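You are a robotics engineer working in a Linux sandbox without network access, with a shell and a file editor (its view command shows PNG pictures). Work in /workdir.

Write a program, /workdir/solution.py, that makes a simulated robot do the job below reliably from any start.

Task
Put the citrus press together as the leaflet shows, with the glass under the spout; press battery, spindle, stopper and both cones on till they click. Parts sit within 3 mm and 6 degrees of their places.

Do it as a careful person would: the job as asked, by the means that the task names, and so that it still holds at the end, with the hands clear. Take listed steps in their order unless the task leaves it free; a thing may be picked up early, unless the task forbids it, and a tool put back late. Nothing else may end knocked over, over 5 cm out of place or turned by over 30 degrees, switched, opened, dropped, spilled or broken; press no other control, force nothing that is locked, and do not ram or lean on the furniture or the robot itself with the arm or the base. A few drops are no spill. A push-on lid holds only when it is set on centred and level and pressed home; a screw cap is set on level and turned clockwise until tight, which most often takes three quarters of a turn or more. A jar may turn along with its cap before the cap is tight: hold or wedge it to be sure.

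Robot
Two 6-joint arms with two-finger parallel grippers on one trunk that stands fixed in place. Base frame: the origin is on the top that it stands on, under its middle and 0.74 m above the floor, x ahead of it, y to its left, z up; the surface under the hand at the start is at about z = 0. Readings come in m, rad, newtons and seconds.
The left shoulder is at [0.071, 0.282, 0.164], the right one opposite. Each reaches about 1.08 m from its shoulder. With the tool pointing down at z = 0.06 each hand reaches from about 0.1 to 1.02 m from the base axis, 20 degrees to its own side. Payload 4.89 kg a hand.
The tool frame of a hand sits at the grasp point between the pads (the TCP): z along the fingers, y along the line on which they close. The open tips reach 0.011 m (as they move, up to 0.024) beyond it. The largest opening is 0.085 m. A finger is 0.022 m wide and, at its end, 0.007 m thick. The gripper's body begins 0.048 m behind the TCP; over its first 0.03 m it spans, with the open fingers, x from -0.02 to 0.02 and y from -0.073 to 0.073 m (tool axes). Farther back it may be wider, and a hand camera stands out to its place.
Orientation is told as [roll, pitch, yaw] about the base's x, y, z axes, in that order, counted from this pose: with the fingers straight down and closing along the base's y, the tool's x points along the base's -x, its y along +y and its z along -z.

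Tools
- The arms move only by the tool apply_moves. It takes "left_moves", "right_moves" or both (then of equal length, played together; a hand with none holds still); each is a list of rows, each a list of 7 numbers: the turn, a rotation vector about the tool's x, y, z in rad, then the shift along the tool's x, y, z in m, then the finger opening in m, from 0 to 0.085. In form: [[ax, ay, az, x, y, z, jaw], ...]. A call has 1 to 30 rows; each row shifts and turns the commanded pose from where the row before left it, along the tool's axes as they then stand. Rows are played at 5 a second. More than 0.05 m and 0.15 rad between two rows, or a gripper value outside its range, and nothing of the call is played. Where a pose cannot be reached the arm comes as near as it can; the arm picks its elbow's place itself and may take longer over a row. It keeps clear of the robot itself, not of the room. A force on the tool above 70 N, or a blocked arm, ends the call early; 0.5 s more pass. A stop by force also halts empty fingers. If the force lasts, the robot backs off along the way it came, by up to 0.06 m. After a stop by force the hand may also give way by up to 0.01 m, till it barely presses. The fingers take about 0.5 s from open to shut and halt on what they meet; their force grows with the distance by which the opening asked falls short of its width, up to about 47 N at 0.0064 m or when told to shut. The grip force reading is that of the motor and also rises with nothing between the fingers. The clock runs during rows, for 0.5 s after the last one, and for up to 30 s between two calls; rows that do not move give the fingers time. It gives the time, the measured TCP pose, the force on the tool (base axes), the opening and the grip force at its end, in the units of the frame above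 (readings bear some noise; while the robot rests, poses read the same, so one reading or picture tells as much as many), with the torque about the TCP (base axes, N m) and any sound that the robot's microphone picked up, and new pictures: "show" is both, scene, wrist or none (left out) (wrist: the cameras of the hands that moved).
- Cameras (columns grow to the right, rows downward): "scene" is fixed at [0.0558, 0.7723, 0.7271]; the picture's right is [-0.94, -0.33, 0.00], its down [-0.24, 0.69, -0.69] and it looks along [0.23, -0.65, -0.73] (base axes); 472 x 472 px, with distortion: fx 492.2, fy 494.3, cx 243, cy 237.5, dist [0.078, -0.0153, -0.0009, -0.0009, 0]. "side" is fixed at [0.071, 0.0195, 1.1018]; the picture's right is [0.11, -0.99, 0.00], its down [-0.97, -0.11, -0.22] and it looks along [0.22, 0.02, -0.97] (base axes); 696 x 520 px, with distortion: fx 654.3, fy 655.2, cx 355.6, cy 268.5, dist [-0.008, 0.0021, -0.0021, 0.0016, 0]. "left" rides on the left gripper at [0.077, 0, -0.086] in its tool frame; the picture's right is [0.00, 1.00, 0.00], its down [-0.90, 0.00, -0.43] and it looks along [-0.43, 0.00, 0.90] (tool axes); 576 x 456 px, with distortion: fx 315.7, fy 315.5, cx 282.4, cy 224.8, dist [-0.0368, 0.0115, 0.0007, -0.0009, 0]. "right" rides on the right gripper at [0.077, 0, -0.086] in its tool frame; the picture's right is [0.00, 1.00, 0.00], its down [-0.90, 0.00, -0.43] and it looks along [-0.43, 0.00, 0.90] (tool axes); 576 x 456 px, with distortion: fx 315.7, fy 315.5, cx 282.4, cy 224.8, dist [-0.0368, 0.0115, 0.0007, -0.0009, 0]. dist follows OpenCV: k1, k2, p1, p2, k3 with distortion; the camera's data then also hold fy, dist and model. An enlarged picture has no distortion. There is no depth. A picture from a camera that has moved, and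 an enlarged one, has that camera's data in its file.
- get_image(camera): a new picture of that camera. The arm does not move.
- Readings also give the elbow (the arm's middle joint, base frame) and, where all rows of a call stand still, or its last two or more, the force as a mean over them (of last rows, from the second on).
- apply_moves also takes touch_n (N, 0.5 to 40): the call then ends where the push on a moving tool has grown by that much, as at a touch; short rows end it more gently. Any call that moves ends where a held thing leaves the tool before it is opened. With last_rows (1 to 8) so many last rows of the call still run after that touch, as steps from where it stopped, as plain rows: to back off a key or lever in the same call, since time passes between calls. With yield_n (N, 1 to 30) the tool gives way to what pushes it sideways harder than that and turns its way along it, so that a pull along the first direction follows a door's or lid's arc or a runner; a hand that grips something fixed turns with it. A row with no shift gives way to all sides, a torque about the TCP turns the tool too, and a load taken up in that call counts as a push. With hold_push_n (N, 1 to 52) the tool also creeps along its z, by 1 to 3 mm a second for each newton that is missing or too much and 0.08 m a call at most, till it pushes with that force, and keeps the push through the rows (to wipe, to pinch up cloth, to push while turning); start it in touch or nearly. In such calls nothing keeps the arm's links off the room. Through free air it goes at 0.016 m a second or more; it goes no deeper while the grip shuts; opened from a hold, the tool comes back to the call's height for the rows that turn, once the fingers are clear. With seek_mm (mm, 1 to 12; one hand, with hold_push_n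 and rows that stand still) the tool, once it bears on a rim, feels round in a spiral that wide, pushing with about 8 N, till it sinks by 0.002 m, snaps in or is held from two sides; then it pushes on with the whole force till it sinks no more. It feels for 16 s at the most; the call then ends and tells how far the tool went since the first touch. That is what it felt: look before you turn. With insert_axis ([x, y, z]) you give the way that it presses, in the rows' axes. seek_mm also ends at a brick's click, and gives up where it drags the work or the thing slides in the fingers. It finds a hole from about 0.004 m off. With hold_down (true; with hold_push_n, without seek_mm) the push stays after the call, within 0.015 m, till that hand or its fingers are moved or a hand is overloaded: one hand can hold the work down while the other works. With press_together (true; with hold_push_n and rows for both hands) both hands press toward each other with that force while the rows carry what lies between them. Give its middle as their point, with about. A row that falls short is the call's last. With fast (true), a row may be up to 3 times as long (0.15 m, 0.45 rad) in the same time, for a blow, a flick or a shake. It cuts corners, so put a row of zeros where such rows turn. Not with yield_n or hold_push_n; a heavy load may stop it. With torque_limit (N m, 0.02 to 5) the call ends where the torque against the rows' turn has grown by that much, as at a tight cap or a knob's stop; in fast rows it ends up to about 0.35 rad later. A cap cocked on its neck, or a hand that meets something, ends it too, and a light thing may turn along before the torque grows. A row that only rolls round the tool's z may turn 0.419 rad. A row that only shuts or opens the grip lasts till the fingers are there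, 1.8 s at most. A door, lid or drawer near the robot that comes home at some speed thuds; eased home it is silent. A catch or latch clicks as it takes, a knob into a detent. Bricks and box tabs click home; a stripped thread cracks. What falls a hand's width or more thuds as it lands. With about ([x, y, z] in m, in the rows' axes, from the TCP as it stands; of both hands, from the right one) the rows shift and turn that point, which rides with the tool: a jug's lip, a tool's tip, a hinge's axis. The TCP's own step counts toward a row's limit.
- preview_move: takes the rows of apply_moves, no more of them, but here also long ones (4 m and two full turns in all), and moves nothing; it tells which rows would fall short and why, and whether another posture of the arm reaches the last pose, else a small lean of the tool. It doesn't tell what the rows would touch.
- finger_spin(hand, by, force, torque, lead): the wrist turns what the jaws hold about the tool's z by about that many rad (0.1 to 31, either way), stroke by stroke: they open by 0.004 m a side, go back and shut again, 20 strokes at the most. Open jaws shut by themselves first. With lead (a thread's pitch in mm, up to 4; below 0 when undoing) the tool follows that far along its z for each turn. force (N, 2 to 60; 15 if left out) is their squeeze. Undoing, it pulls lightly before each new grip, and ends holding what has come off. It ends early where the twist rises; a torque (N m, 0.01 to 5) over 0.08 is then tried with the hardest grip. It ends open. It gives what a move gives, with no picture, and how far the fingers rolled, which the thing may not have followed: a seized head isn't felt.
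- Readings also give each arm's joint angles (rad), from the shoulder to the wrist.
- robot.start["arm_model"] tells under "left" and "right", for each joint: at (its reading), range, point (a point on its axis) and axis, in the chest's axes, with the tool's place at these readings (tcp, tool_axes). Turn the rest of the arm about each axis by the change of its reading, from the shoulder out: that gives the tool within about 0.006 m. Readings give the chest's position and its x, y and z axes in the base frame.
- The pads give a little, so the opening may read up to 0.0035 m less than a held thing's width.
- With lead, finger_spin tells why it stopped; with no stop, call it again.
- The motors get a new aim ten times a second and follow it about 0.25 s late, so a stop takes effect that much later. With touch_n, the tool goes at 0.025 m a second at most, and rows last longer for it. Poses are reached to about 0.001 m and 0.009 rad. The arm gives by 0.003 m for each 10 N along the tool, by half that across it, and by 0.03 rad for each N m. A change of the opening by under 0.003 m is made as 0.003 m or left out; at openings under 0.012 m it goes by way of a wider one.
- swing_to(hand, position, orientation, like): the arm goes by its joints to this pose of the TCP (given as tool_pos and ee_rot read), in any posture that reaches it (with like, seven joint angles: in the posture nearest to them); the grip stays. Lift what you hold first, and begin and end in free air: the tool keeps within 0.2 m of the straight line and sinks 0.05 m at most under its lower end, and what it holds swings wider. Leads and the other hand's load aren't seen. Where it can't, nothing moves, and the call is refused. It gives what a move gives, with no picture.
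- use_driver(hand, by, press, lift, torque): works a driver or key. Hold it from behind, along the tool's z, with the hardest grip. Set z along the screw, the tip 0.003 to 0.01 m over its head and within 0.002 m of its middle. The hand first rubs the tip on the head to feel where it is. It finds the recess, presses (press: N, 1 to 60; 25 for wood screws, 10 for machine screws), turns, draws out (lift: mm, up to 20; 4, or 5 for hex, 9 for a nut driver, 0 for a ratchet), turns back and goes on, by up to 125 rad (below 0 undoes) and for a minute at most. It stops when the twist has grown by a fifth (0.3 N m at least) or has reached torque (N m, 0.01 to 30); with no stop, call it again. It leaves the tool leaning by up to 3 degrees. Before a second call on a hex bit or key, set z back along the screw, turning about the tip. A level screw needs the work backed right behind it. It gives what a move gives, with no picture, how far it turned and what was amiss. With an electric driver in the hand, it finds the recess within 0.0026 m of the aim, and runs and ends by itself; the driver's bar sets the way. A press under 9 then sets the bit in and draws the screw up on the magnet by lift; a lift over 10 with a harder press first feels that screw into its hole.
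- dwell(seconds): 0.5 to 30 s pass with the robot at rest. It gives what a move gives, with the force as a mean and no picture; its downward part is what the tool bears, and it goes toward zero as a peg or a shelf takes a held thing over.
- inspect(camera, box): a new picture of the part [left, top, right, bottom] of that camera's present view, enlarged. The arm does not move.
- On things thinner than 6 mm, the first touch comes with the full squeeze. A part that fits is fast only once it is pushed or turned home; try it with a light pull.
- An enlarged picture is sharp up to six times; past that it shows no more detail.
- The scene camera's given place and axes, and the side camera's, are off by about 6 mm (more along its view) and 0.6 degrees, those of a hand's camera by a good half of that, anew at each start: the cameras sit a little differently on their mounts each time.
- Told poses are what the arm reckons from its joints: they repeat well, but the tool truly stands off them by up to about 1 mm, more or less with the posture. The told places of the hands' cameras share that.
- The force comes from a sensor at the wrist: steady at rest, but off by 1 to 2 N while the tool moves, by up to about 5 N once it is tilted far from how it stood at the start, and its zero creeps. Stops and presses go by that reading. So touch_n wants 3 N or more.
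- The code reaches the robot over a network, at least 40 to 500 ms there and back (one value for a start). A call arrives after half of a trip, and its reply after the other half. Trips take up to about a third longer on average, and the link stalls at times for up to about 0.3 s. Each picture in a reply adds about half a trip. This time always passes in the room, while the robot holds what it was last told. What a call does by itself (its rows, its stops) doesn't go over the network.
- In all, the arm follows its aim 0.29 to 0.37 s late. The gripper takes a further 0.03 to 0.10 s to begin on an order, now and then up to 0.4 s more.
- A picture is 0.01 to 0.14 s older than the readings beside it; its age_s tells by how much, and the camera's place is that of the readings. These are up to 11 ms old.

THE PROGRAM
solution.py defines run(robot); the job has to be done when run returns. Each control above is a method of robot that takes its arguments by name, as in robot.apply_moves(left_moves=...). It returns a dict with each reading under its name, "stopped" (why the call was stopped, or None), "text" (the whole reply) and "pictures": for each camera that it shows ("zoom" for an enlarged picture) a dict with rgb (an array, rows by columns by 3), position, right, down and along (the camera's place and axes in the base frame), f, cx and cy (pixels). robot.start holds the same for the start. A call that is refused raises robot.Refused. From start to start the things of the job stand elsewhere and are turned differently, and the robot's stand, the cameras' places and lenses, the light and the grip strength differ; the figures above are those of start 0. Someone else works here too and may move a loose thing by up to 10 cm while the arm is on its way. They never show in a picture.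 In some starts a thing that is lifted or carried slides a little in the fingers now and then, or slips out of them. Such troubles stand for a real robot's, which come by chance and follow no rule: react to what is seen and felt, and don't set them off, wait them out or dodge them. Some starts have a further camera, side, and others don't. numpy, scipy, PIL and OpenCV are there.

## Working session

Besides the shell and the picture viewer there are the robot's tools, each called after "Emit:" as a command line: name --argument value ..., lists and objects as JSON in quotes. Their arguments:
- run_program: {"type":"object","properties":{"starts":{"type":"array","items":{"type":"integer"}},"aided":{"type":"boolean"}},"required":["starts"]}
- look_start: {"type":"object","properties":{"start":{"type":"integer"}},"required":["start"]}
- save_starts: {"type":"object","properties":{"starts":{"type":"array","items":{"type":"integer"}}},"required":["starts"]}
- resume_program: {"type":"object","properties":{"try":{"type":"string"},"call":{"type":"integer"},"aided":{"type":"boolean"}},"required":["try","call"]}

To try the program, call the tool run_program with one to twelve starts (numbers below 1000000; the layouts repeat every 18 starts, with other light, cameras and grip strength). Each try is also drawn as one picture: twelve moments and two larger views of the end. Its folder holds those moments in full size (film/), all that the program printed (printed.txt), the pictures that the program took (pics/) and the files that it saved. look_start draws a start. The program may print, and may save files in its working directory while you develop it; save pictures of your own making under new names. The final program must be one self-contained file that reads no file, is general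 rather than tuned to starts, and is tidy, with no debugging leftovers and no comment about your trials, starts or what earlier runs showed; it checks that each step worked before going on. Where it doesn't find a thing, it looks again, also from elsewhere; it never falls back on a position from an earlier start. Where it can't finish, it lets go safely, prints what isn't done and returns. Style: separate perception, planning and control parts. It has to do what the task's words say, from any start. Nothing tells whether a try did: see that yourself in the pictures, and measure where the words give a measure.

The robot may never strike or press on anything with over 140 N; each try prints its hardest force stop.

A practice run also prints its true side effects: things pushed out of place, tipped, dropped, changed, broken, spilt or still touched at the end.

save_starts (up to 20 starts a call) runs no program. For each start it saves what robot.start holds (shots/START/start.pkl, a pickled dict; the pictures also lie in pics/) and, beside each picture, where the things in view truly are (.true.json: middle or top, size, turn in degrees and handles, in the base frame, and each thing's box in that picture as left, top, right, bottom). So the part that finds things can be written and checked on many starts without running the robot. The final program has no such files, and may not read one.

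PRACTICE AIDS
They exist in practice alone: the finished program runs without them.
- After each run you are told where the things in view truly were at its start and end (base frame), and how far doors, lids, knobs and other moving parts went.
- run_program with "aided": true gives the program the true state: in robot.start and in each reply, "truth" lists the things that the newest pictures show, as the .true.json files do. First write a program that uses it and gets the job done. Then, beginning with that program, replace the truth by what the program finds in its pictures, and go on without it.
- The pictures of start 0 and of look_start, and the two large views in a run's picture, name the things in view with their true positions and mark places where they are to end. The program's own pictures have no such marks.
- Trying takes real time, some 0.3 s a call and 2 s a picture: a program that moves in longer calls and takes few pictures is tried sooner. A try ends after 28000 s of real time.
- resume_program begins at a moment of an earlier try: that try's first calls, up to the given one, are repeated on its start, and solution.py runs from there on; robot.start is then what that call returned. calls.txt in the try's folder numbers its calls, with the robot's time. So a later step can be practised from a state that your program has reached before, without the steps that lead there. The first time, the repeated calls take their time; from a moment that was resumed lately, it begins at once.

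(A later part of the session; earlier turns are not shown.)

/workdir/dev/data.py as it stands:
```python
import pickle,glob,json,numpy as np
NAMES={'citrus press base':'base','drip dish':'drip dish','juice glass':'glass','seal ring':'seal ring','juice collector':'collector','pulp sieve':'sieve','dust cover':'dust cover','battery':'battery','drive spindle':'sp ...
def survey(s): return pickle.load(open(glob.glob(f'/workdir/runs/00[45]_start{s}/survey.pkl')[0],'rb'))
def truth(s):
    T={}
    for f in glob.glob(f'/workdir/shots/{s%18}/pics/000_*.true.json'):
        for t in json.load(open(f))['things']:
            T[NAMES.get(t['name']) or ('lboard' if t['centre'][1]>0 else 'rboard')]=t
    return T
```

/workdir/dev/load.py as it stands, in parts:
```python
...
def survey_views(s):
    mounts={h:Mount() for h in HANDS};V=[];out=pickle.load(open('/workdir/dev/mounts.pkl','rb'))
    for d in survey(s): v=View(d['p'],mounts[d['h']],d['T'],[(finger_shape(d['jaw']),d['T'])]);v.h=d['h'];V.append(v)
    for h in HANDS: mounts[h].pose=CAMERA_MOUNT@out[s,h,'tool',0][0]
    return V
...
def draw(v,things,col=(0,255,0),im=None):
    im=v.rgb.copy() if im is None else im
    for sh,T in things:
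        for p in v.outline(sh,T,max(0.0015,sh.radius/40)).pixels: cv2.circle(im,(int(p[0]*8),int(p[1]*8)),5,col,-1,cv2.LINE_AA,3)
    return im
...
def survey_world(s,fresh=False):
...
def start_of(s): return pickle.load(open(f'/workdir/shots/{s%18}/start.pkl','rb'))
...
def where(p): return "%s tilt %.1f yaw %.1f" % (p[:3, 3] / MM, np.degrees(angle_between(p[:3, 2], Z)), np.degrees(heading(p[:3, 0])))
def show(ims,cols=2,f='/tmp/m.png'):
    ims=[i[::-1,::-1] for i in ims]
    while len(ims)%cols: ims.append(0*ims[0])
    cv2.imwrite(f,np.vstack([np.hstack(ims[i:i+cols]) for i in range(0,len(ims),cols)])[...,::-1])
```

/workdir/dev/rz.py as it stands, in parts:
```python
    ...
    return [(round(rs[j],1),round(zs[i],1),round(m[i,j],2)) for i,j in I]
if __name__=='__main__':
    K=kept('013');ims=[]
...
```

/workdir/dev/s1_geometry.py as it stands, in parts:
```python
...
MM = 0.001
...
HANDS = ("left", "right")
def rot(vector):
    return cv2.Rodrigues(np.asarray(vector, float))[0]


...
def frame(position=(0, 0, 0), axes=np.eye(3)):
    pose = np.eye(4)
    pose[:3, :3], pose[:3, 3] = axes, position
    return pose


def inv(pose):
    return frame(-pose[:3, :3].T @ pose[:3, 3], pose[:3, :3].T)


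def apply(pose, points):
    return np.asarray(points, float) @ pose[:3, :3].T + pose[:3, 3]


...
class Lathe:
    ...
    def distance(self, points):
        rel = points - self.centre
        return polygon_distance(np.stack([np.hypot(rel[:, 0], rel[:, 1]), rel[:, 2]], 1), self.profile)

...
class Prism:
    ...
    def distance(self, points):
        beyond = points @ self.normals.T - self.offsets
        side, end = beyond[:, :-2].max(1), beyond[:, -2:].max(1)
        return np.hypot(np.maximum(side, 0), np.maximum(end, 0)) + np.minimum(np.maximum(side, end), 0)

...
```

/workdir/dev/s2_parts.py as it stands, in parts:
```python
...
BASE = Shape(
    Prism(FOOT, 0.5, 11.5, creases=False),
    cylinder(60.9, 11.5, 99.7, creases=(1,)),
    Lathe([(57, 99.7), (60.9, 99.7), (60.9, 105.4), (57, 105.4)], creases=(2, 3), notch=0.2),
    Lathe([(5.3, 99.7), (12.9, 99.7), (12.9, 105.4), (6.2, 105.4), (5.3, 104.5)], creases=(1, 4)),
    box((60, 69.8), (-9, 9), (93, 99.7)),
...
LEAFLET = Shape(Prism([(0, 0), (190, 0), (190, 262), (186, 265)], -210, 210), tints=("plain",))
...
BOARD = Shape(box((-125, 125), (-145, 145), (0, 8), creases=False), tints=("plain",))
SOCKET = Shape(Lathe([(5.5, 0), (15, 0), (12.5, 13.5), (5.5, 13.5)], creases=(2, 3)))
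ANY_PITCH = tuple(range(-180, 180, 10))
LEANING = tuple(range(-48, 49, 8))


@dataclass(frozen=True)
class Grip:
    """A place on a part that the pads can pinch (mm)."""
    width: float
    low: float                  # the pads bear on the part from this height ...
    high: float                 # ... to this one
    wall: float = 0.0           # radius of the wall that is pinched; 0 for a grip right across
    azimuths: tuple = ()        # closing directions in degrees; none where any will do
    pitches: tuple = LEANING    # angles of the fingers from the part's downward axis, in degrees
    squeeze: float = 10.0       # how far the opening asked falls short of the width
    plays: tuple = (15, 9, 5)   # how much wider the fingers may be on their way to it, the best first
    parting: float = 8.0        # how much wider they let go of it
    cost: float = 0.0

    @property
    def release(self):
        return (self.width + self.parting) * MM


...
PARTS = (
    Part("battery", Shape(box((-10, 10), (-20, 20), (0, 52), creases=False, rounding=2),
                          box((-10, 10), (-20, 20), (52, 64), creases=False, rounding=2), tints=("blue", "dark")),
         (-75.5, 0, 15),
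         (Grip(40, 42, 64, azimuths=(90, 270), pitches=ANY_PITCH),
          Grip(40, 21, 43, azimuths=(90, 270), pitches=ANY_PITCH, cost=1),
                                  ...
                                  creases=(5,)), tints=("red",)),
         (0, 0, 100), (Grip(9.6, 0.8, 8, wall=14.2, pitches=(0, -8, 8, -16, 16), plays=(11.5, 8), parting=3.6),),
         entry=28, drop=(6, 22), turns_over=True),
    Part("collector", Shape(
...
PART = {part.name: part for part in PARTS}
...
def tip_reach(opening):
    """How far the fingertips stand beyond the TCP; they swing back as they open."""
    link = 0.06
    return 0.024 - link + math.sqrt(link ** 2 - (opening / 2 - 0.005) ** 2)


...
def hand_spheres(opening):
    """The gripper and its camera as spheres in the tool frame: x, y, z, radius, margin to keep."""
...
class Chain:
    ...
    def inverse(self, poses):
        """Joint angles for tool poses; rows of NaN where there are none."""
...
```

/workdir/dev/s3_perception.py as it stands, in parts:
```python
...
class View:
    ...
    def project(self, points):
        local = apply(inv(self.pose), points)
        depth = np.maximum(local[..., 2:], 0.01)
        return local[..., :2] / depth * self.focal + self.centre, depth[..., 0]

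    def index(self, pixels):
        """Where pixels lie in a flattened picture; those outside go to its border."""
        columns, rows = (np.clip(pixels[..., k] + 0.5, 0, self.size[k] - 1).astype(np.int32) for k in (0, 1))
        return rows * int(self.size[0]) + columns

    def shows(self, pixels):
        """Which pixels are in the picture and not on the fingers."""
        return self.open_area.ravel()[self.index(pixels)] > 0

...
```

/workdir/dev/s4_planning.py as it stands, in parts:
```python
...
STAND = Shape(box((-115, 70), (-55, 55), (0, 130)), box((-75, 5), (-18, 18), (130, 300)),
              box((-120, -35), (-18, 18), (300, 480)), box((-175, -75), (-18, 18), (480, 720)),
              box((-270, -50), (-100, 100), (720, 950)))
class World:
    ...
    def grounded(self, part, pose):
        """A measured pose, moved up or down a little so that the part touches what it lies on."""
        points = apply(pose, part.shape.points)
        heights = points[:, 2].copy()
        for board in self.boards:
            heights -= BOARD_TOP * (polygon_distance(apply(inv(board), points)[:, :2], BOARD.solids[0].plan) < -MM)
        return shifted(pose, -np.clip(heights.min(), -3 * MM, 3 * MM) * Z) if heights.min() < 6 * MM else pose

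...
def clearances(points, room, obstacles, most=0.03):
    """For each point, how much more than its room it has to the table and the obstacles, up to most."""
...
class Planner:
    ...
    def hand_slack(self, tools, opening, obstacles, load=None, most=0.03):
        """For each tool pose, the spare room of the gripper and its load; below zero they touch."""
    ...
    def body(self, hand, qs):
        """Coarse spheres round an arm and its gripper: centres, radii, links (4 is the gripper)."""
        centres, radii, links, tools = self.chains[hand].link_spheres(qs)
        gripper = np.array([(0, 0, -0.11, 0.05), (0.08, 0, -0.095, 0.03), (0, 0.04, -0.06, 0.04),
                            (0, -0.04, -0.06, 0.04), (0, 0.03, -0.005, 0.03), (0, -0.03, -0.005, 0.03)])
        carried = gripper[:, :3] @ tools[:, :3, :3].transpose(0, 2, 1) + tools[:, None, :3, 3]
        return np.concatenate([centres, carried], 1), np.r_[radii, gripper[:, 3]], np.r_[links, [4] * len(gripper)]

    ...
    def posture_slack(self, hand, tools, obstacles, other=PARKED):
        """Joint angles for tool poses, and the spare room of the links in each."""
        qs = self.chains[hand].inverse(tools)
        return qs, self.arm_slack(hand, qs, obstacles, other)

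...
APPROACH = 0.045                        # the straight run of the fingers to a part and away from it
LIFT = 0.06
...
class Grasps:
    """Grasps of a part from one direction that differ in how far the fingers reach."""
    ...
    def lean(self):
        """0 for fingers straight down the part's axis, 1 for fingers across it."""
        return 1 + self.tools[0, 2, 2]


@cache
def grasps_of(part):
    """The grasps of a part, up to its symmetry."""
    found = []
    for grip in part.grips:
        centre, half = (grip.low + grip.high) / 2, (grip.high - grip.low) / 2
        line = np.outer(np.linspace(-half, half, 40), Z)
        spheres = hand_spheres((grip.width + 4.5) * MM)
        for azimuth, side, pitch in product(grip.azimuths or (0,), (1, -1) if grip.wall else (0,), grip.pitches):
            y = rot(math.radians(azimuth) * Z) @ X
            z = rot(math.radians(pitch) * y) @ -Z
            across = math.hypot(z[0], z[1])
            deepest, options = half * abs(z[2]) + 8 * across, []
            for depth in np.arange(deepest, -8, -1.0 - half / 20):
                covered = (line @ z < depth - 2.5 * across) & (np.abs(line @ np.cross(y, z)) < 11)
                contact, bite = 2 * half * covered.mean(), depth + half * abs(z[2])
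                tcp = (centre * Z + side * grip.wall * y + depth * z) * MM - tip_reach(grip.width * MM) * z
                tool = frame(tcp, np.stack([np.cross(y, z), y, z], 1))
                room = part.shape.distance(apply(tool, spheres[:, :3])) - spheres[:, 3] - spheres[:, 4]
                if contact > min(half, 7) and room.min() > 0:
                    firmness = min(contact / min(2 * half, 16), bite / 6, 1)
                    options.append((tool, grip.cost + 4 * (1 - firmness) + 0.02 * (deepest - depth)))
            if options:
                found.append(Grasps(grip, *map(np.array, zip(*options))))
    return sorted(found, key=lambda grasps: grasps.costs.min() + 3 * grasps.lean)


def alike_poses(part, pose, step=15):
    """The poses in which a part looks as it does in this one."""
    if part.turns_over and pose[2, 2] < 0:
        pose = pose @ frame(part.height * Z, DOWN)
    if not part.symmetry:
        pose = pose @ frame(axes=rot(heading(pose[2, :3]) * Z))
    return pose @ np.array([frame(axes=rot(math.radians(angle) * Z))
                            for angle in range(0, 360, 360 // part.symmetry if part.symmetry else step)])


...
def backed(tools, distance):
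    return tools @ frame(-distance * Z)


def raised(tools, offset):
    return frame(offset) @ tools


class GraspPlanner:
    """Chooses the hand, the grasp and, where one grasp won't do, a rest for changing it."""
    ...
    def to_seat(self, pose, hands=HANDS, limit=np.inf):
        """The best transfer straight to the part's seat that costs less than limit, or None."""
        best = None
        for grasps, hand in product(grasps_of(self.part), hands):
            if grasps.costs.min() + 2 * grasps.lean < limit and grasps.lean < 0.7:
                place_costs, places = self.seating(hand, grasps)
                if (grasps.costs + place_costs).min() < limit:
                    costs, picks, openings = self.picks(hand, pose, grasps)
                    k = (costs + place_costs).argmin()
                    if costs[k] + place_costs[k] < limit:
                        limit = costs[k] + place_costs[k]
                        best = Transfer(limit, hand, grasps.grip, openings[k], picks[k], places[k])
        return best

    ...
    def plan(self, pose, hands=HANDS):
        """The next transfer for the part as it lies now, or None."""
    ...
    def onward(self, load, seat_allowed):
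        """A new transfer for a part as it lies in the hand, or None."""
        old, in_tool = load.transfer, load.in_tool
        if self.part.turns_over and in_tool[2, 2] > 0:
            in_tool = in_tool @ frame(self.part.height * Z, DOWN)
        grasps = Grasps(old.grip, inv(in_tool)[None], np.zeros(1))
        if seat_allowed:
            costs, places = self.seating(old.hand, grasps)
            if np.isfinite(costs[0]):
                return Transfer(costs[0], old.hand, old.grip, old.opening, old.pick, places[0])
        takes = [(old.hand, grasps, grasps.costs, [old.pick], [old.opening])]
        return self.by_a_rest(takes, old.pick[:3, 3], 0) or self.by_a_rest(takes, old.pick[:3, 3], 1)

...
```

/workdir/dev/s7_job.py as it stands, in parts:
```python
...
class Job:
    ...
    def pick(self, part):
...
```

```bash
cd /workdir && sed -i 's/entry=28, drop=(6, 22)/entry=24, drop=(6.5, 26)/' dev/s2_parts.py && cat > /tmp/a.py <<'EOF'
from load import *
p=PART['seal ring']
for g in grasps_of(p): print(g.lean.round(2),g.costs,g.tools[:,:3,3]/MM)
for s in range(18,36):
    w=survey_world(s);pl=Planner(w,start_of(s))
    for q in PARTS[:4]: del w.loose[q.name];w.fitted[q.name]=frame(np.array(q.seat)*MM)
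    t0=time.time();G=GraspPlanner(pl,p);t=G.plan(w.loose[p.name])
    print(s,where(w.loose[p.name]),t and (t.hand,round(t.cost,1),t.opening,t.rest is None,np.degrees(np.arccos(-t.pick[2,2])).round(),np.degrees(np.arccos(-t.place[2,2])).round()),round(time.time()-t0))
EOF
dev/r /tmp/a.py
```

```text
0.01 [0.   0.32 0.95 1.67] [[14.2   2.69 23.53]
 [14.2   2.85 24.7 ]
 [14.2   3.02 25.87]
 [14.2   3.18 27.04]]
0.01 [0.   0.32 0.95 1.67] [[14.2  -2.69 23.53]
 [14.2  -2.85 24.7 ]
 [14.2  -3.02 25.87]
 [14.2  -3.18 27.04]]
0.01 [0.   0.32 0.95 1.67] [[-14.2    2.69  23.53]
 [-14.2    2.85  24.7 ]
 [-14.2    3.02  25.87]
 [-14.2    3.18  27.04]]
0.01 [0.   0.32 0.95 1.67] [[-14.2   -2.69  23.53]
 [-14.2   -2.85  24.7 ]
 [-14.2   -3.02  25.87]
 [-14.2   -3.18  27.04]]
0.0 [0.1  0.72 1.35] [[14.2   0.   24.8 ]
 [14.2   0.   25.98]
 [14.2   0.   27.16]]
0.0 [0.1  0.72 1.35] [[-14.2    0.    24.8 ]
 [-14.2    0.    25.98]
 [-14.2    0.    27.16]]
0.04 [0.55 1.27] [[14.2   5.7  24.29]
 [14.2   6.03 25.43]]
0.04 [0.55 1.27] [[14.2  -5.7  24.29]
 [14.2  -6.03 25.43]]
0.04 [0.55 1.27] [[-14.2    5.7   24.29]
 [-14.2    6.03  25.43]]
0.04 [0.55 1.27] [[-14.2   -5.7   24.29]
 [-14.2   -6.03  25.43]]
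18 [217.18 328.68   6.89] tilt 20.2 yaw -0.0 None 1
19 [252.55 216.05   6.74] tilt 0.0 yaw -0.0 ('left', np.float64(1.9), np.float64(0.0211), True, np.float64(0.0), np.float64(0.0)) 2
20 [208.59  77.47   6.06] tilt 23.8 yaw 0.3 ('left', np.float64(2.3), np.float64(0.0211), True, np.float64(24.0), np.float64(0.0)) 1
21 [276.14 316.55   8.33] tilt 0.0 yaw 0.0 ('left', np.float64(2.3), np.float64(0.0211), True, np.float64(0.0), np.float64(0.0)) 1
22 [159.11 294.69   6.23] tilt 19.4 yaw 0.2 None 1
23 [445.8  -15.36   0.06] tilt 0.0 yaw 0.0 ('right', np.float64(3.1), np.float64(0.0211), True, np.float64(0.0), np.float64(0.0)) 2
24 [212.25 223.5    5.69] tilt 19.7 yaw 0.0 ('left', np.float64(4.3), np.float64(0.0211), True, np.float64(10.0), np.float64(16.0)) 1
25 [218.61 148.53   7.35] tilt 0.0 yaw -0.0 ('left', np.float64(1.9), np.float64(0.0211), True, np.float64(0.0), np.float64(0.0)) 1
26 [234.76 409.49   6.98] tilt 0.0 yaw 0.0 ('right', np.float64(2.9), np.float64(0.0211), True, np.float64(0.0), np.float64(0.0)) 1
27 [287.38 320.3    8.06] tilt 0.0 yaw 0.0 ('right', np.float64(2.1), np.float64(0.0211), True, np.float64(0.0), np.float64(0.0)) 1
28 [227.2  272.41   7.27] tilt 0.0 yaw 0.0 None 2
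29 [243.27 277.78   7.59] tilt 0.0 yaw -0.0 ('right', np.float64(2.2), np.float64(0.0211), True, np.float64(0.0), np.float64(0.0)) 1
30 [209.21 287.77   5.31] tilt 20.1 yaw 0.2 None 1
31 [162.24 252.06   4.88] tilt 20.2 yaw 0.1 None 1
32 [219.92 237.29   7.47] tilt 0.0 yaw -0.0 ('left', np.float64(2.2), np.float64(0.0211), True, np.float64(0.0), np.float64(0.0)) 1
33 [213.58 157.62   6.67] tilt 23.8 yaw 0.4 ('left', np.float64(2.5), np.float64(0.0211), True, np.float64(16.0), np.float64(8.0)) 1
34 [248.86 311.8    8.52] tilt 0.0 yaw -0.0 ('right', np.float64(3.4), np.float64(0.0211), True, np.float64(0.0), np.float64(0.0)) 1
35 [257.3  262.34   7.94] tilt 0.0 yaw 0.0 ('left', np.float64(2.1), np.float64(0.0211), True, np.float64(0.0), np.float64(0.0)) 1
```

```bash
cd /workdir/dev && cat > ed.py <<'EOF'
def sub(f,a,b,n=1):
    f='/workdir/dev/'+f
    s=open(f).read(); assert s.count(a)>=1,(f,a)
    if n==1: assert s.count(a)==1,(f,a,s.count(a))
    open(f,'w').write(s.replace(a,b))
def cut(f,a,b,new):
    f='/workdir/dev/'+f
    s=open(f).read(); i=s.index(a); j=s.index(b,i) if b else len(s)
    open(f,'w').write(s[:i]+new+s[j:])
EOF
python3 - <<'EOF'
from ed import *
cut('s4_planning.py','@cache\ndef grasps_of','def alike_poses','''@cache
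def grasps_of(part):
    """The grasps of a part, up to its symmetry."""
    found = []
    for grip in part.grips:
        centre, half = (grip.low + grip.high) / 2, (grip.high - grip.low) / 2
        line = np.outer(np.linspace(-half, half, 40), Z)
        spheres = hand_spheres((grip.width + 4.5) * MM)
        for azimuth, side, pitch in product(grip.azimuths or (0,), (1, -1) if grip.wall else (0,), grip.pitches):
            y = rot(math.radians(azimuth) * Z) @ X
            z = rot(math.radians(pitch) * y) @ -Z
            x = np.cross(y, z)
            across, aside = abs(x[2]), grip.by_corner * np.sign(x[2])
            deepest, options = half * abs(z[2]) + 8 * across, []
            for depth in np.arange(deepest, -8, -1.0 - half / 20):
                covered = (line @ z < depth - 2.5 * across) & (np.abs(line @ x - aside) < 11)
                contact, bite = 2 * half * covered.mean(), depth + half * abs(z[2])
                tips = (centre * Z + side * grip.wall * y + depth * z + aside * x) * MM
                tool = frame(tips - tip_reach(grip.width * MM) * z, np.stack([x, y, z], 1))
                room = part.shape.distance(apply(tool, spheres[:, :3])) - spheres[:, 3] - spheres[:, 4]
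                if contact > min(half, 7) and room.min() > 0:
                    firmness = min(contact / min(2 * half, 16), bite / 6, 1)
                    options.append((tool, grip.cost + 4 * (1 - firmness) + 0.02 * (deepest - depth)))
            if options:
                found.append(Grasps(grip, *map(np.array, zip(*options))))
    return sorted(found, key=lambda grasps: grasps.costs.min() + 3 * grasps.lean)


''')
sub('s2_parts.py','''    squeeze: float = 10.0 ''','''    by_corner: float = 0.0      # how far from the pads' middle, toward their lower corner, it is taken
    squeeze: float = 10.0 ''')
sub('s2_parts.py','''(0, 0, 100), (Grip(9.6, 0.8, 8, wall=14.2, pitches=(0, -8, 8, -16, 16), plays=(11.5, 8), parting=3.6),),''',
'''(0, 0, 100), (Grip(9.6, 0.8, 8, wall=14.2, pitches=(0, -8, 8), plays=(11.5, 8), parting=3.6),
                       Grip(7.5, 0.8, 8, wall=15.2, pitches=SLANTING, by_corner=6, plays=(12, 8), parting=5.6, cost=1)),''')
sub('s2_parts.py','''LEANING = tuple(range(-48, 49, 8))
''','''LEANING = tuple(range(-48, 49, 8))
SLANTING = tuple(sign * pitch for pitch in range(24, 65, 8) for sign in (1, -1))
''')
EOF
sed -i 's/^for g in grasps_of.*/for g in grasps_of(p)[::4]: print(g.grip.width,np.degrees(np.arccos(1-g.lean)).round(),g.costs,(apply(g.tools[0],[[11*MM,0,tip_reach(0.008)],[-11*MM,0,tip_reach(0.008)]])\/MM).ravel())/' /tmp/a.py; ./r /tmp/a.py
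```

```text
9.6 8.0 [0.   0.32 0.95 1.67] [ 14.2   10.24  -1.76  14.2  -11.54   1.31]
9.6 0.0 [0.1  0.72 1.35] [ 14.2   11.     0.81  14.2  -11.     0.81]
7.5 56.0 [1.07] [-15.2   13.74  15.64 -15.2    1.44  -2.6 ]
7.5 40.0 [2.82] [-15.2   14.31  13.79 -15.2   -2.54  -0.35]
18 [217.18 328.68   6.89] tilt 20.2 yaw -0.0 ('left', np.float64(4.5), np.float64(0.0195), True, np.float64(36.0), np.float64(56.0)) 2
19 [252.55 216.05   6.74] tilt 0.0 yaw -0.0 ('left', np.float64(1.9), np.float64(0.0211), True, np.float64(0.0), np.float64(0.0)) 1
20 [208.59  77.47   6.06] tilt 23.8 yaw 0.3 ('left', np.float64(2.3), np.float64(0.0211), True, np.float64(24.0), np.float64(0.0)) 1
21 [276.14 316.55   8.33] tilt 0.0 yaw 0.0 ('left', np.float64(2.3), np.float64(0.0211), True, np.float64(0.0), np.float64(0.0)) 1
22 [159.11 294.69   6.23] tilt 19.4 yaw 0.2 ('left', np.float64(6.1), np.float64(0.0195), True, np.float64(34.0), np.float64(40.0)) 1
23 [445.8  -15.36   0.06] tilt 0.0 yaw 0.0 ('right', np.float64(3.1), np.float64(0.0211), True, np.float64(0.0), np.float64(0.0)) 1
24 [212.25 223.5    5.69] tilt 19.7 yaw 0.0 ('left', np.float64(3.8), np.float64(0.0195), True, np.float64(36.0), np.float64(56.0)) 1
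25 [218.61 148.53   7.35] tilt 0.0 yaw -0.0 ('left', np.float64(1.9), np.float64(0.0211), True, np.float64(0.0), np.float64(0.0)) 1
26 [234.76 409.49   6.98] tilt 0.0 yaw 0.0 ('right', np.float64(2.9), np.float64(0.0211), True, np.float64(0.0), np.float64(0.0)) 1
27 [287.38 320.3    8.06] tilt 0.0 yaw 0.0 ('right', np.float64(2.1), np.float64(0.0211), True, np.float64(0.0), np.float64(0.0)) 1
28 [227.2  272.41   7.27] tilt 0.0 yaw 0.0 None 2
29 [243.27 277.78   7.59] tilt 0.0 yaw -0.0 ('right', np.float64(2.2), np.float64(0.0211), True, np.float64(0.0), np.float64(0.0)) 1
30 [209.21 287.77   5.31] tilt 20.1 yaw 0.2 ('left', np.float64(3.8), np.float64(0.0195), True, np.float64(36.0), np.float64(56.0)) 1
31 [162.24 252.06   4.88] tilt 20.2 yaw 0.1 ('left', np.float64(3.9), np.float64(0.0195), True, np.float64(36.0), np.float64(56.0)) 1
32 [219.92 237.29   7.47] tilt 0.0 yaw -0.0 ('left', np.float64(2.2), np.float64(0.0211), True, np.float64(0.0), np.float64(0.0)) 1
33 [213.58 157.62   6.67] tilt 23.8 yaw 0.4 ('left', np.float64(2.5), np.float64(0.0211), True, np.float64(16.0), np.float64(8.0)) 1
34 [248.86 311.8    8.52] tilt 0.0 yaw -0.0 ('right', np.float64(3.4), np.float64(0.0211), True, np.float64(0.0), np.float64(0.0)) 1
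35 [257.3  262.34   7.94] tilt 0.0 yaw 0.0 ('left', np.float64(2.1), np.float64(0.0211), True, np.float64(0.0), np.float64(0.0)) 1
```

```bash
cd /workdir/dev && python3 - <<'EOF'
from ed import *
sub('s4_planning.py','across, aside = abs(x[2]), grip.by_corner * np.sign(x[2])','across, aside = abs(x[2]), 13 * x[2] * grip.by_corner')
sub('s4_planning.py','depth - 2.5 * across)','depth - 2.5 * across ** 4)')
sub('s4_planning.py','contact > min(half, 7)','contact > min(0.9 * half, 7)')
sub('s4_planning.py','''< limit and grasps.lean < 0.7:''','''< limit and grasps.lean < 0.7 and not grasps.grip.by_corner:''')
sub('s4_planning.py','''        if seat_allowed:
''','''        if seat_allowed and not old.grip.by_corner:
''')
sub('s2_parts.py','''    by_corner: float = 0.0      # how far from the pads' middle, toward their lower corner, it is taken
''','''    by_corner: bool = False     # with a corner of the pads: good only for shifting the part
''')
sub('s2_parts.py','Grip(7.5, 0.8, 8, wall=15.2, pitches=SLANTING, by_corner=6, plays=(12, 8), parting=5.6, cost=1)','Grip(7, 0.8, 8, wall=15.5, pitches=SLANTING, by_corner=True, plays=(14, 9), parting=10)')
sub('s2_parts.py','range(24, 65, 8)','range(24, 57, 8)')
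EOF
sed -i 's/grasps_of(p)\[::4\]/grasps_of(p)[::3]/; s/range(18,36)/(18,22,24,28,30,31)/' /tmp/a.py; ./r /tmp/a.py
```

```text
9.6 8.0 [0.   0.12 0.75 1.47 2.09] [ 14.2   10.24  -1.76  14.2  -11.54   1.31]
9.6 8.0 [0.   0.12 0.75 1.47 2.09] [-14.2   11.54   1.31 -14.2  -10.24  -1.76]
7 40.0 [0.19 1.02 1.84] [15.5  16.88 14.4  15.5   0.03  0.26]
7 40.0 [0.19 1.02 1.84] [-15.5   -0.03   0.26 -15.5  -16.88  14.4 ]
7 48.0 [1.09 1.12 1.74] [-15.5   16.53  17.32 -15.5    1.81   0.97]
7 32.0 [2.14] [ 15.5    3.37   2.03  15.5  -15.29  13.69]
7 56.0 [1.95 1.97 1.99 2.02 2.04] [15.5  17.4  18.93 15.5   5.1   0.69]
7 56.0 [1.95 1.97 1.99 2.02 2.04] [-15.5   -5.1    0.69 -15.5  -17.4   18.93]
18 [217.18 328.68   6.89] tilt 20.2 yaw -0.0 ('left', np.float64(5.4), np.float64(0.021), False, np.float64(29.0), np.float64(48.0)) 2
22 [159.11 294.69   6.23] tilt 19.4 yaw 0.2 ('left', np.float64(6.8), np.float64(0.021), False, np.float64(37.0), np.float64(56.0)) 2
24 [212.25 223.5    5.69] tilt 19.7 yaw 0.0 ('left', np.float64(4.1), np.float64(0.021), False, np.float64(20.0), np.float64(40.0)) 3
28 [227.2  272.41   7.27] tilt 0.0 yaw 0.0 None 2
30 [209.21 287.77   5.31] tilt 20.1 yaw 0.2 ('left', np.float64(3.7), np.float64(0.021), False, np.float64(21.0), np.float64(40.0)) 2
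31 [162.24 252.06   4.88] tilt 20.2 yaw 0.1 ('left', np.float64(6.7), np.float64(0.021), False, np.float64(29.0), np.float64(48.0)) 2
```

```bash
cd /workdir/dev && cat > why.py <<'EOF'
from load import *
def why(w,pl,p,pose=None):
    G=GraspPlanner(pl,p);pose=w.loose[p.name] if pose is None else pose;print(p.name,where(pose));lv=w.grounded(p,pose)
    mid=apply(lv,p.shape.middle)
    names={id(q.shape):q.name for q in PARTS};names.update({id(BOARD):'board',id(SOCKET):'socket',id(LEAFLET):'leaflet',id(BASE):'base',id(STAND):'stand'})
    print('  near:',[(names.get(id(s)),round(1000*s.distance(apply(inv(T),apply(lv,p.shape.points))).min())) for s,T in G.obstacles if s.distance(apply(inv(T),apply(lv,p.shape.points))).min()<0.05])
    for hand in HANDS:
        rows=[]
        for g in grasps_of(p):
            tools=(alike_poses(p,lv)@g.tools[:,None]);sh=tools.shape[:2];t=tools.reshape(-1,4,4)
            up=t[:,2,2]<-0.3
            arm=np.min([pl.posture_slack(hand,x,G.obstacles)[1] for x in (t,backed(t,APPROACH),raised(t,LIFT*Z))],0)
            hs=np.min([pl.hand_slack(x,o,G.obstacles) for x,o in ((t,g.grip.width*MM),(t,(g.grip.width+g.grip.plays[-1])*MM),(backed(t,0.015),(g.grip.width+g.grip.plays[-1])*MM))],0)
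            rows+=[(a,h,g.grip.width,np.degrees(np.arccos(1-g.lean)),np.degrees(np.arccos(-x[2,2]))) for a,h,u,x in zip(arm,hs,up,t) if u]
        R=np.array(rows);R[:,:2]*=1000
        a=R[R[:,0]>=0];h=R[R[:,1]>=0]
        print('  ',hand,len(R),'arm ok',len(a),'best hand',a[a[:,1].argmax()] if len(a) else None,'| hand ok',len(h),'best arm',h[h[:,0].argmax()] if len(h) else None,'| both',((R[:,0]>=0)&(R[:,1]>=0)).sum())
if __name__=='__main__':
    for a in sys.argv[1:]:
        s,n=a.split(':');s=int(s);w=survey_world(s);pl=Planner(w,start_of(s));p=next(q for q in PARTS if q.name.startswith(n))
        for q in PARTS[:PARTS.index(p)]: del w.loose[q.name];w.fitted[q.name]=frame(np.array(q.seat)*MM)
        print(s,end=' ');why(w,pl,p)
EOF
./r why.py 28:sea 19:bat 31:sto 33:spi 22:spi
```

```text
28 seal ring [227.2  272.41   7.27] tilt 0.0 yaw 0.0
  near: [('board', 4), ('socket', 0)]
   left 1824 arm ok 611 best hand [30.  -2.9  7.  56.  56. ] | hand ok 0 best arm None | both 0
   right 1824 arm ok 311 best hand [30.  -2.9  7.  56.  56. ] | hand ok 0 best arm None | both 0
19 battery [ 173.68 -327.52    9.54] tilt 81.2 yaw -4.5
  near: [('board', 4), ('drip dish', 48)]
   left 884 arm ok 0 best hand None | hand ok 646 best arm [-27.89   2.26  40.    70.    12.93] | both 0
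   right 884 arm ok 0 best hand None | hand ok 646 best arm [-16.95   6.58  40.    40.    41.58] | both 0
31 stopper [127.84 297.16  22.17] tilt 180.0 yaw 180.0
  near: [('board', 27)]
   left 2424 arm ok 360 best hand [  1.88   2.04  20.   160.    20.  ] | hand ok 408 best arm [  1.88   2.04  20.   160.    20.  ] | both 2
   right 2424 arm ok 0 best hand None | hand ok 408 best arm [-61.25   2.04  20.   160.    20.  ] | both 0
33 spindle [337.28  36.38  10.83] tilt 96.0 yaw -17.6
  near: [('board', 10), ('socket', 33), ('base', 1), ('drip dish', 10), ('glass', 16)]
   left 2598 arm ok 1059 best hand [30.   -1.06 10.   70.   26.  ] | hand ok 0 best arm None | both 0
   right 2598 arm ok 1091 best hand [30.   -1.06 10.   70.   26.  ] | hand ok 0 best arm None | both 0
22 spindle [468.96  52.53  11.76] tilt 96.0 yaw 20.3
  near: [('board', 32), ('leaflet', 0)]
   left 2598 arm ok 1001 best hand [ 30.     3.89  10.   100.     4.  ] | hand ok 22 best arm [30.   0.5 10.  80.  16. ] | both 22
   right 2598 arm ok 685 best hand [ 30.     3.89  10.   100.     4.  ] | hand ok 22 best arm [30.    0.66 10.   90.    6.  ] | both 12
```

```bash
cd /workdir/dev && cat > /tmp/b.py <<'EOF'
from load import *
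ims=[]
for s,n in ((28,'seal ring'),(19,'battery'),(31,'stopper'),(33,'spindle'),(22,'spindle'),(22,'seal ring')):
    w=survey_world(s);V=survey_views(s);p=PART[n];mid=apply(w.loose[n],p.shape.middle)
    V=[v for v in V if v.shows(v.project(mid)[0][None])[0]]
    V.sort(key=lambda v:np.linalg.norm(v.project(mid)[0]-v.size/2))
    for v in V[:2]:
        im=draw(v,[(p.shape,w.loose[n])]);im=draw(v,[(SOCKET,x) for x in w.sockets],(255,0,255),im)
        c=v.project(mid)[0];ims.append(cv2.resize(cv2.getRectSubPix(im,(200,200),tuple(map(float,c))),(360,360),interpolation=cv2.INTER_CUBIC))
show(ims,4)
EOF
./r /tmp/b.py
```

```text
(no output)
```

View /tmp/m.png

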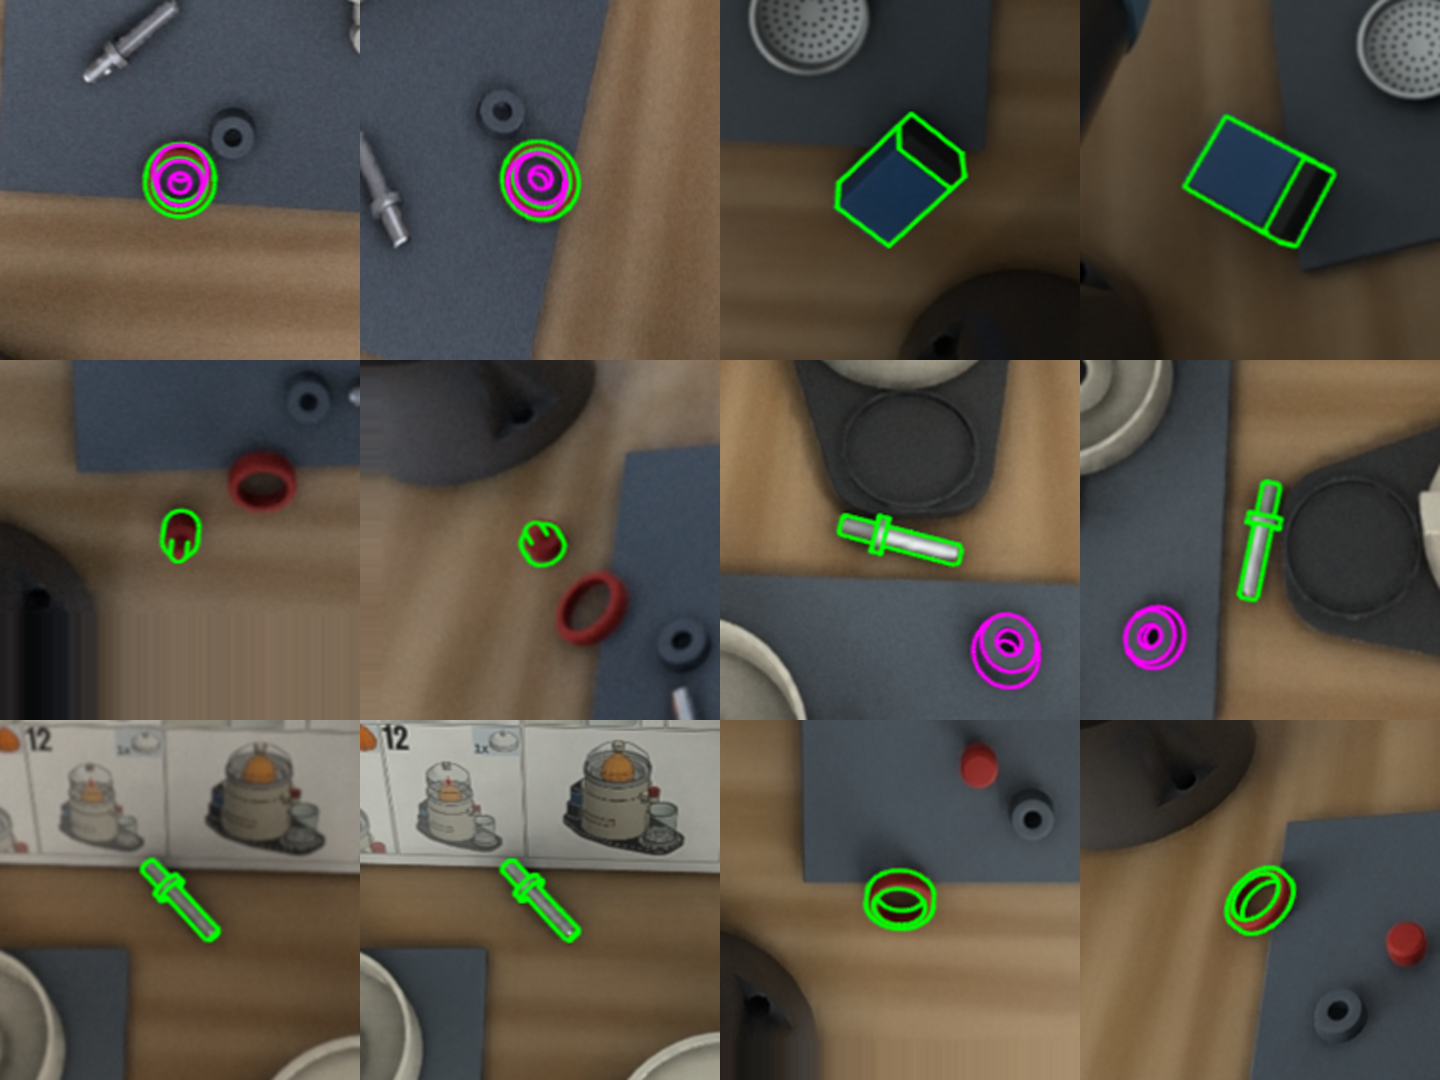

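```bash
cd /workdir/dev && cat > /tmp/b.py <<'EOF'
from load import *
for s in map(int,sys.argv[1:]):
    w=survey_world(s,True);T=truth(s)
    print(s,[ (x[:2,3]/MM).round().tolist() for x in w.sockets],[n for n,p in w.loose.items() if np.abs(apply(p,PART[n].shape.middle)-T[n]['centre']).max()>0.006],flush=True)
EOF
(time ./r /tmp/b.py 18 19 20 21 22 23 24 25 26 > /tmp/o1.txt 2>&1 & ./r /tmp/b.py 27 28 29 30 31 32 33 34 35 > /tmp/o2.txt 2>&1; wait); cat /tmp/o1.txt /tmp/o2.txt
cat > /tmp/c.py <<'EOF'
from load import *
s=19;w=survey_world(s);pl=Planner(w,start_of(s));p=PART['battery'];G=GraspPlanner(pl,p);lv=w.grounded(p,w.loose[p.name]);print(pl.chains['right'].shoulder)
for n,T in w.loose.items():
    if T[1,3]<0: print(n,where(T))
for g in grasps_of(p):
    if g.grip.width!=40 or g.grip.cost==0: continue
    for t in alike_poses(p,lv)@g.tools[len(g.tools)//3]:
        if t[2,2]>-0.2 or t[0,2]>0.1: continue
        q=pl.chains['right'].inverse(t)
        if np.isnan(q[0,0]): print('nan',t[:3,2],t[:3,0]);continue
        c,r,l=pl.body('right',q);c=c[0];D=np.linalg.norm(c[:,None]-c,axis=2)-r[:,None]-r
        o=(l>0)&(l<4)
        print(t[:3,2],t[:3,0],'q',q[0],'things %.0f'%(1000*clearances(c[o],r[o]+0.008,G.obstacles).min()),'self',[round(1000*D[l==a][:,l==b].min()) for a,b in((2,0),(3,0),(4,0),(4,1))],'hand %.0f'%(1000*pl.hand_slack(t,0.049,G.obstacles)[0]))
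EOF
./r /tmp/c.py
```

```text
18 [[364.0, -340.0], [261.0, 197.0]] []
19 [[429.0, -265.0], [261.0, 186.0]] []
20 [[371.0, -411.0], [254.0, 82.0]] []
21 [[354.0, -383.0], [313.0, -260.0]] []
22 [[305.0, -382.0], [239.0, -309.0]] []
23 [[356.0, -480.0], [229.0, -320.0]] ['spindle']
24 [[301.0, -286.0], [214.0, -394.0]] []
25 [[354.0, -383.0], [310.0, -244.0]] []
26 [[378.0, -235.0], [234.0, -146.0]] []
27 [[356.0, -360.0], [317.0, -267.0]] []
28 [[379.0, -392.0], [243.0, 117.0]] []
29 [[316.0, -243.0], [220.0, -273.0]] []
30 [[379.0, -299.0], [273.0, -187.0]] []
31 [[213.0, -302.0], [213.0, 101.0]] []
32 [[379.0, -391.0], [258.0, 96.0]] []
33 [[349.0, -389.0], [258.0, 95.0]] []
34 [[353.0, -371.0], [256.0, 90.0]] []
35 [[363.0, -280.0], [258.0, 195.0]] []
[ 0.06 -0.42  0.16]
small cone [ 239.13 -189.69    7.66] tilt 0.0 yaw -0.0
large cone [ 437.7  -274.99    7.11] tilt 0.0 yaw 0.0
battery [ 173.61 -326.26   11.24] tilt 81.7 yaw -12.3
drip dish [ 292.97 -297.52    7.7 ] tilt 0.0 yaw -0.0
dust cover [ 404.58 -173.6     8.31] tilt 0.0 yaw -0.0
glass [ 421.23 -375.06    8.82] tilt 0.0 yaw 0.0
[-0.7   0.64 -0.31] [-0.29  0.15  0.95] q [-0.7   0.35  2.46  1.56  1.53 -0.07] things 19 self [123, 133, 37, 115] hand -1
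nan [-0.7   0.64 -0.31] [ 0.29 -0.15 -0.95]
[-0.7   0.64 -0.31] [-0.29  0.15  0.95] q [-0.7   0.35  2.46  1.56  1.53 -0.07] things 19 self [123, 133, 37, 115] hand -1
nan [-0.7   0.64 -0.31] [ 0.29 -0.15 -0.95]
[-0.64  0.61 -0.47] [-0.4   0.26  0.88] q [-0.71  0.17  2.54  1.63  1.53 -0.07] things 30 self [100, 110, 24, 115] hand -1
nan [-0.64  0.61 -0.47] [ 0.4  -0.26 -0.88]
[-0.64  0.61 -0.47] [-0.4   0.26  0.88] q [-0.71  0.17  2.54  1.63  1.53 -0.07] things 30 self [100, 110, 24, 115] hand -1
nan [-0.64  0.61 -0.47] [ 0.4  -0.26 -0.88]
[-0.56  0.55 -0.62] [-0.51  0.36  0.78] q [-0.73 -0.02  2.61  1.68  1.53 -0.07] things 30 self [77, 87, 1, 115] hand 1
nan [-0.56  0.55 -0.62] [ 0.51 -0.36 -0.78]
[-0.56  0.55 -0.62] [-0.51  0.36  0.78] q [-0.73 -0.02  2.61  1.68  1.53 -0.07] things 30 self [77, 87, 1, 115] hand 1
nan [-0.56  0.55 -0.62] [ 0.51 -0.36 -0.78]
[-0.46  0.48 -0.74] [-0.6   0.45  0.66] q [-0.74 -0.24  2.69  1.72  1.52 -0.07] things 30 self [50, 59, -26, 115] hand 0
nan [-0.46  0.48 -0.74] [ 0.6  -0.45 -0.66]
[-0.46  0.48 -0.74] [-0.6   0.45  0.66] q [-0.74 -0.24  2.69  1.72  1.52 -0.07] things 30 self [50, 59, -26, 115] hand 0
nan [-0.46  0.48 -0.74] [ 0.6  -0.45 -0.66]
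[-0.35  0.4  -0.85] [-0.67  0.53  0.52] q [-0.75 -0.49  2.76  1.71  1.52 -0.07] things 30 self [28, 31, -49, 116] hand 0
nan [-0.35  0.4  -0.85] [ 0.67 -0.53 -0.52]
[-0.35  0.4  -0.85] [-0.67  0.53  0.52] q [-0.75 -0.49  2.76  1.71  1.52 -0.07] things 30 self [28, 31, -49, 116] hand 0
nan [-0.35  0.4  -0.85] [ 0.67 -0.53 -0.52]
nan [-0.23  0.3  -0.93] [-0.72  0.59  0.37]
nan [-0.23  0.3  -0.93] [ 0.72 -0.59 -0.37]
nan [-0.23  0.3  -0.93] [-0.72  0.59  0.37]
nan [-0.23  0.3  -0.93] [ 0.72 -0.59 -0.37]
nan [-0.1   0.19 -0.98] [-0.75  0.63  0.2 ]
nan [-0.1   0.19 -0.98] [ 0.75 -0.63 -0.2 ]
nan [-0.1   0.19 -0.98] [-0.75  0.63  0.2 ]
nan [-0.1   0.19 -0.98] [ 0.75 -0.63 -0.2 ]
nan [ 0.03  0.08 -1.  ] [-0.75  0.66  0.03]
nan [ 0.03  0.08 -1.  ] [ 0.75 -0.66 -0.03]
nan [ 0.03  0.08 -1.  ] [-0.75  0.66  0.03]
nan [ 0.03  0.08 -1.  ] [ 0.75 -0.66 -0.03]
real	4m33.274s
user	4m30.474s
sys	0m0.730s
```

```bash
cd /workdir/dev && cat > /tmp/b.py <<'EOF'
from load import *
ims=[]
for s in (21,23,28):
    w=survey_world(s);V=survey_views(s)
    for v in (V[0],V[len(V)//2]):
        im=draw(v,[(PART['spindle'].shape,w.loose['spindle'])]);im=draw(v,[(SOCKET,x) for x in w.sockets],(255,0,255),im);im=draw(v,[(BOARD,x) for x in w.boards],(0,255,255),im)
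        ims.append(im)
show(ims,3)
EOF
./r /tmp/b.py
```

```text
(no output)
```

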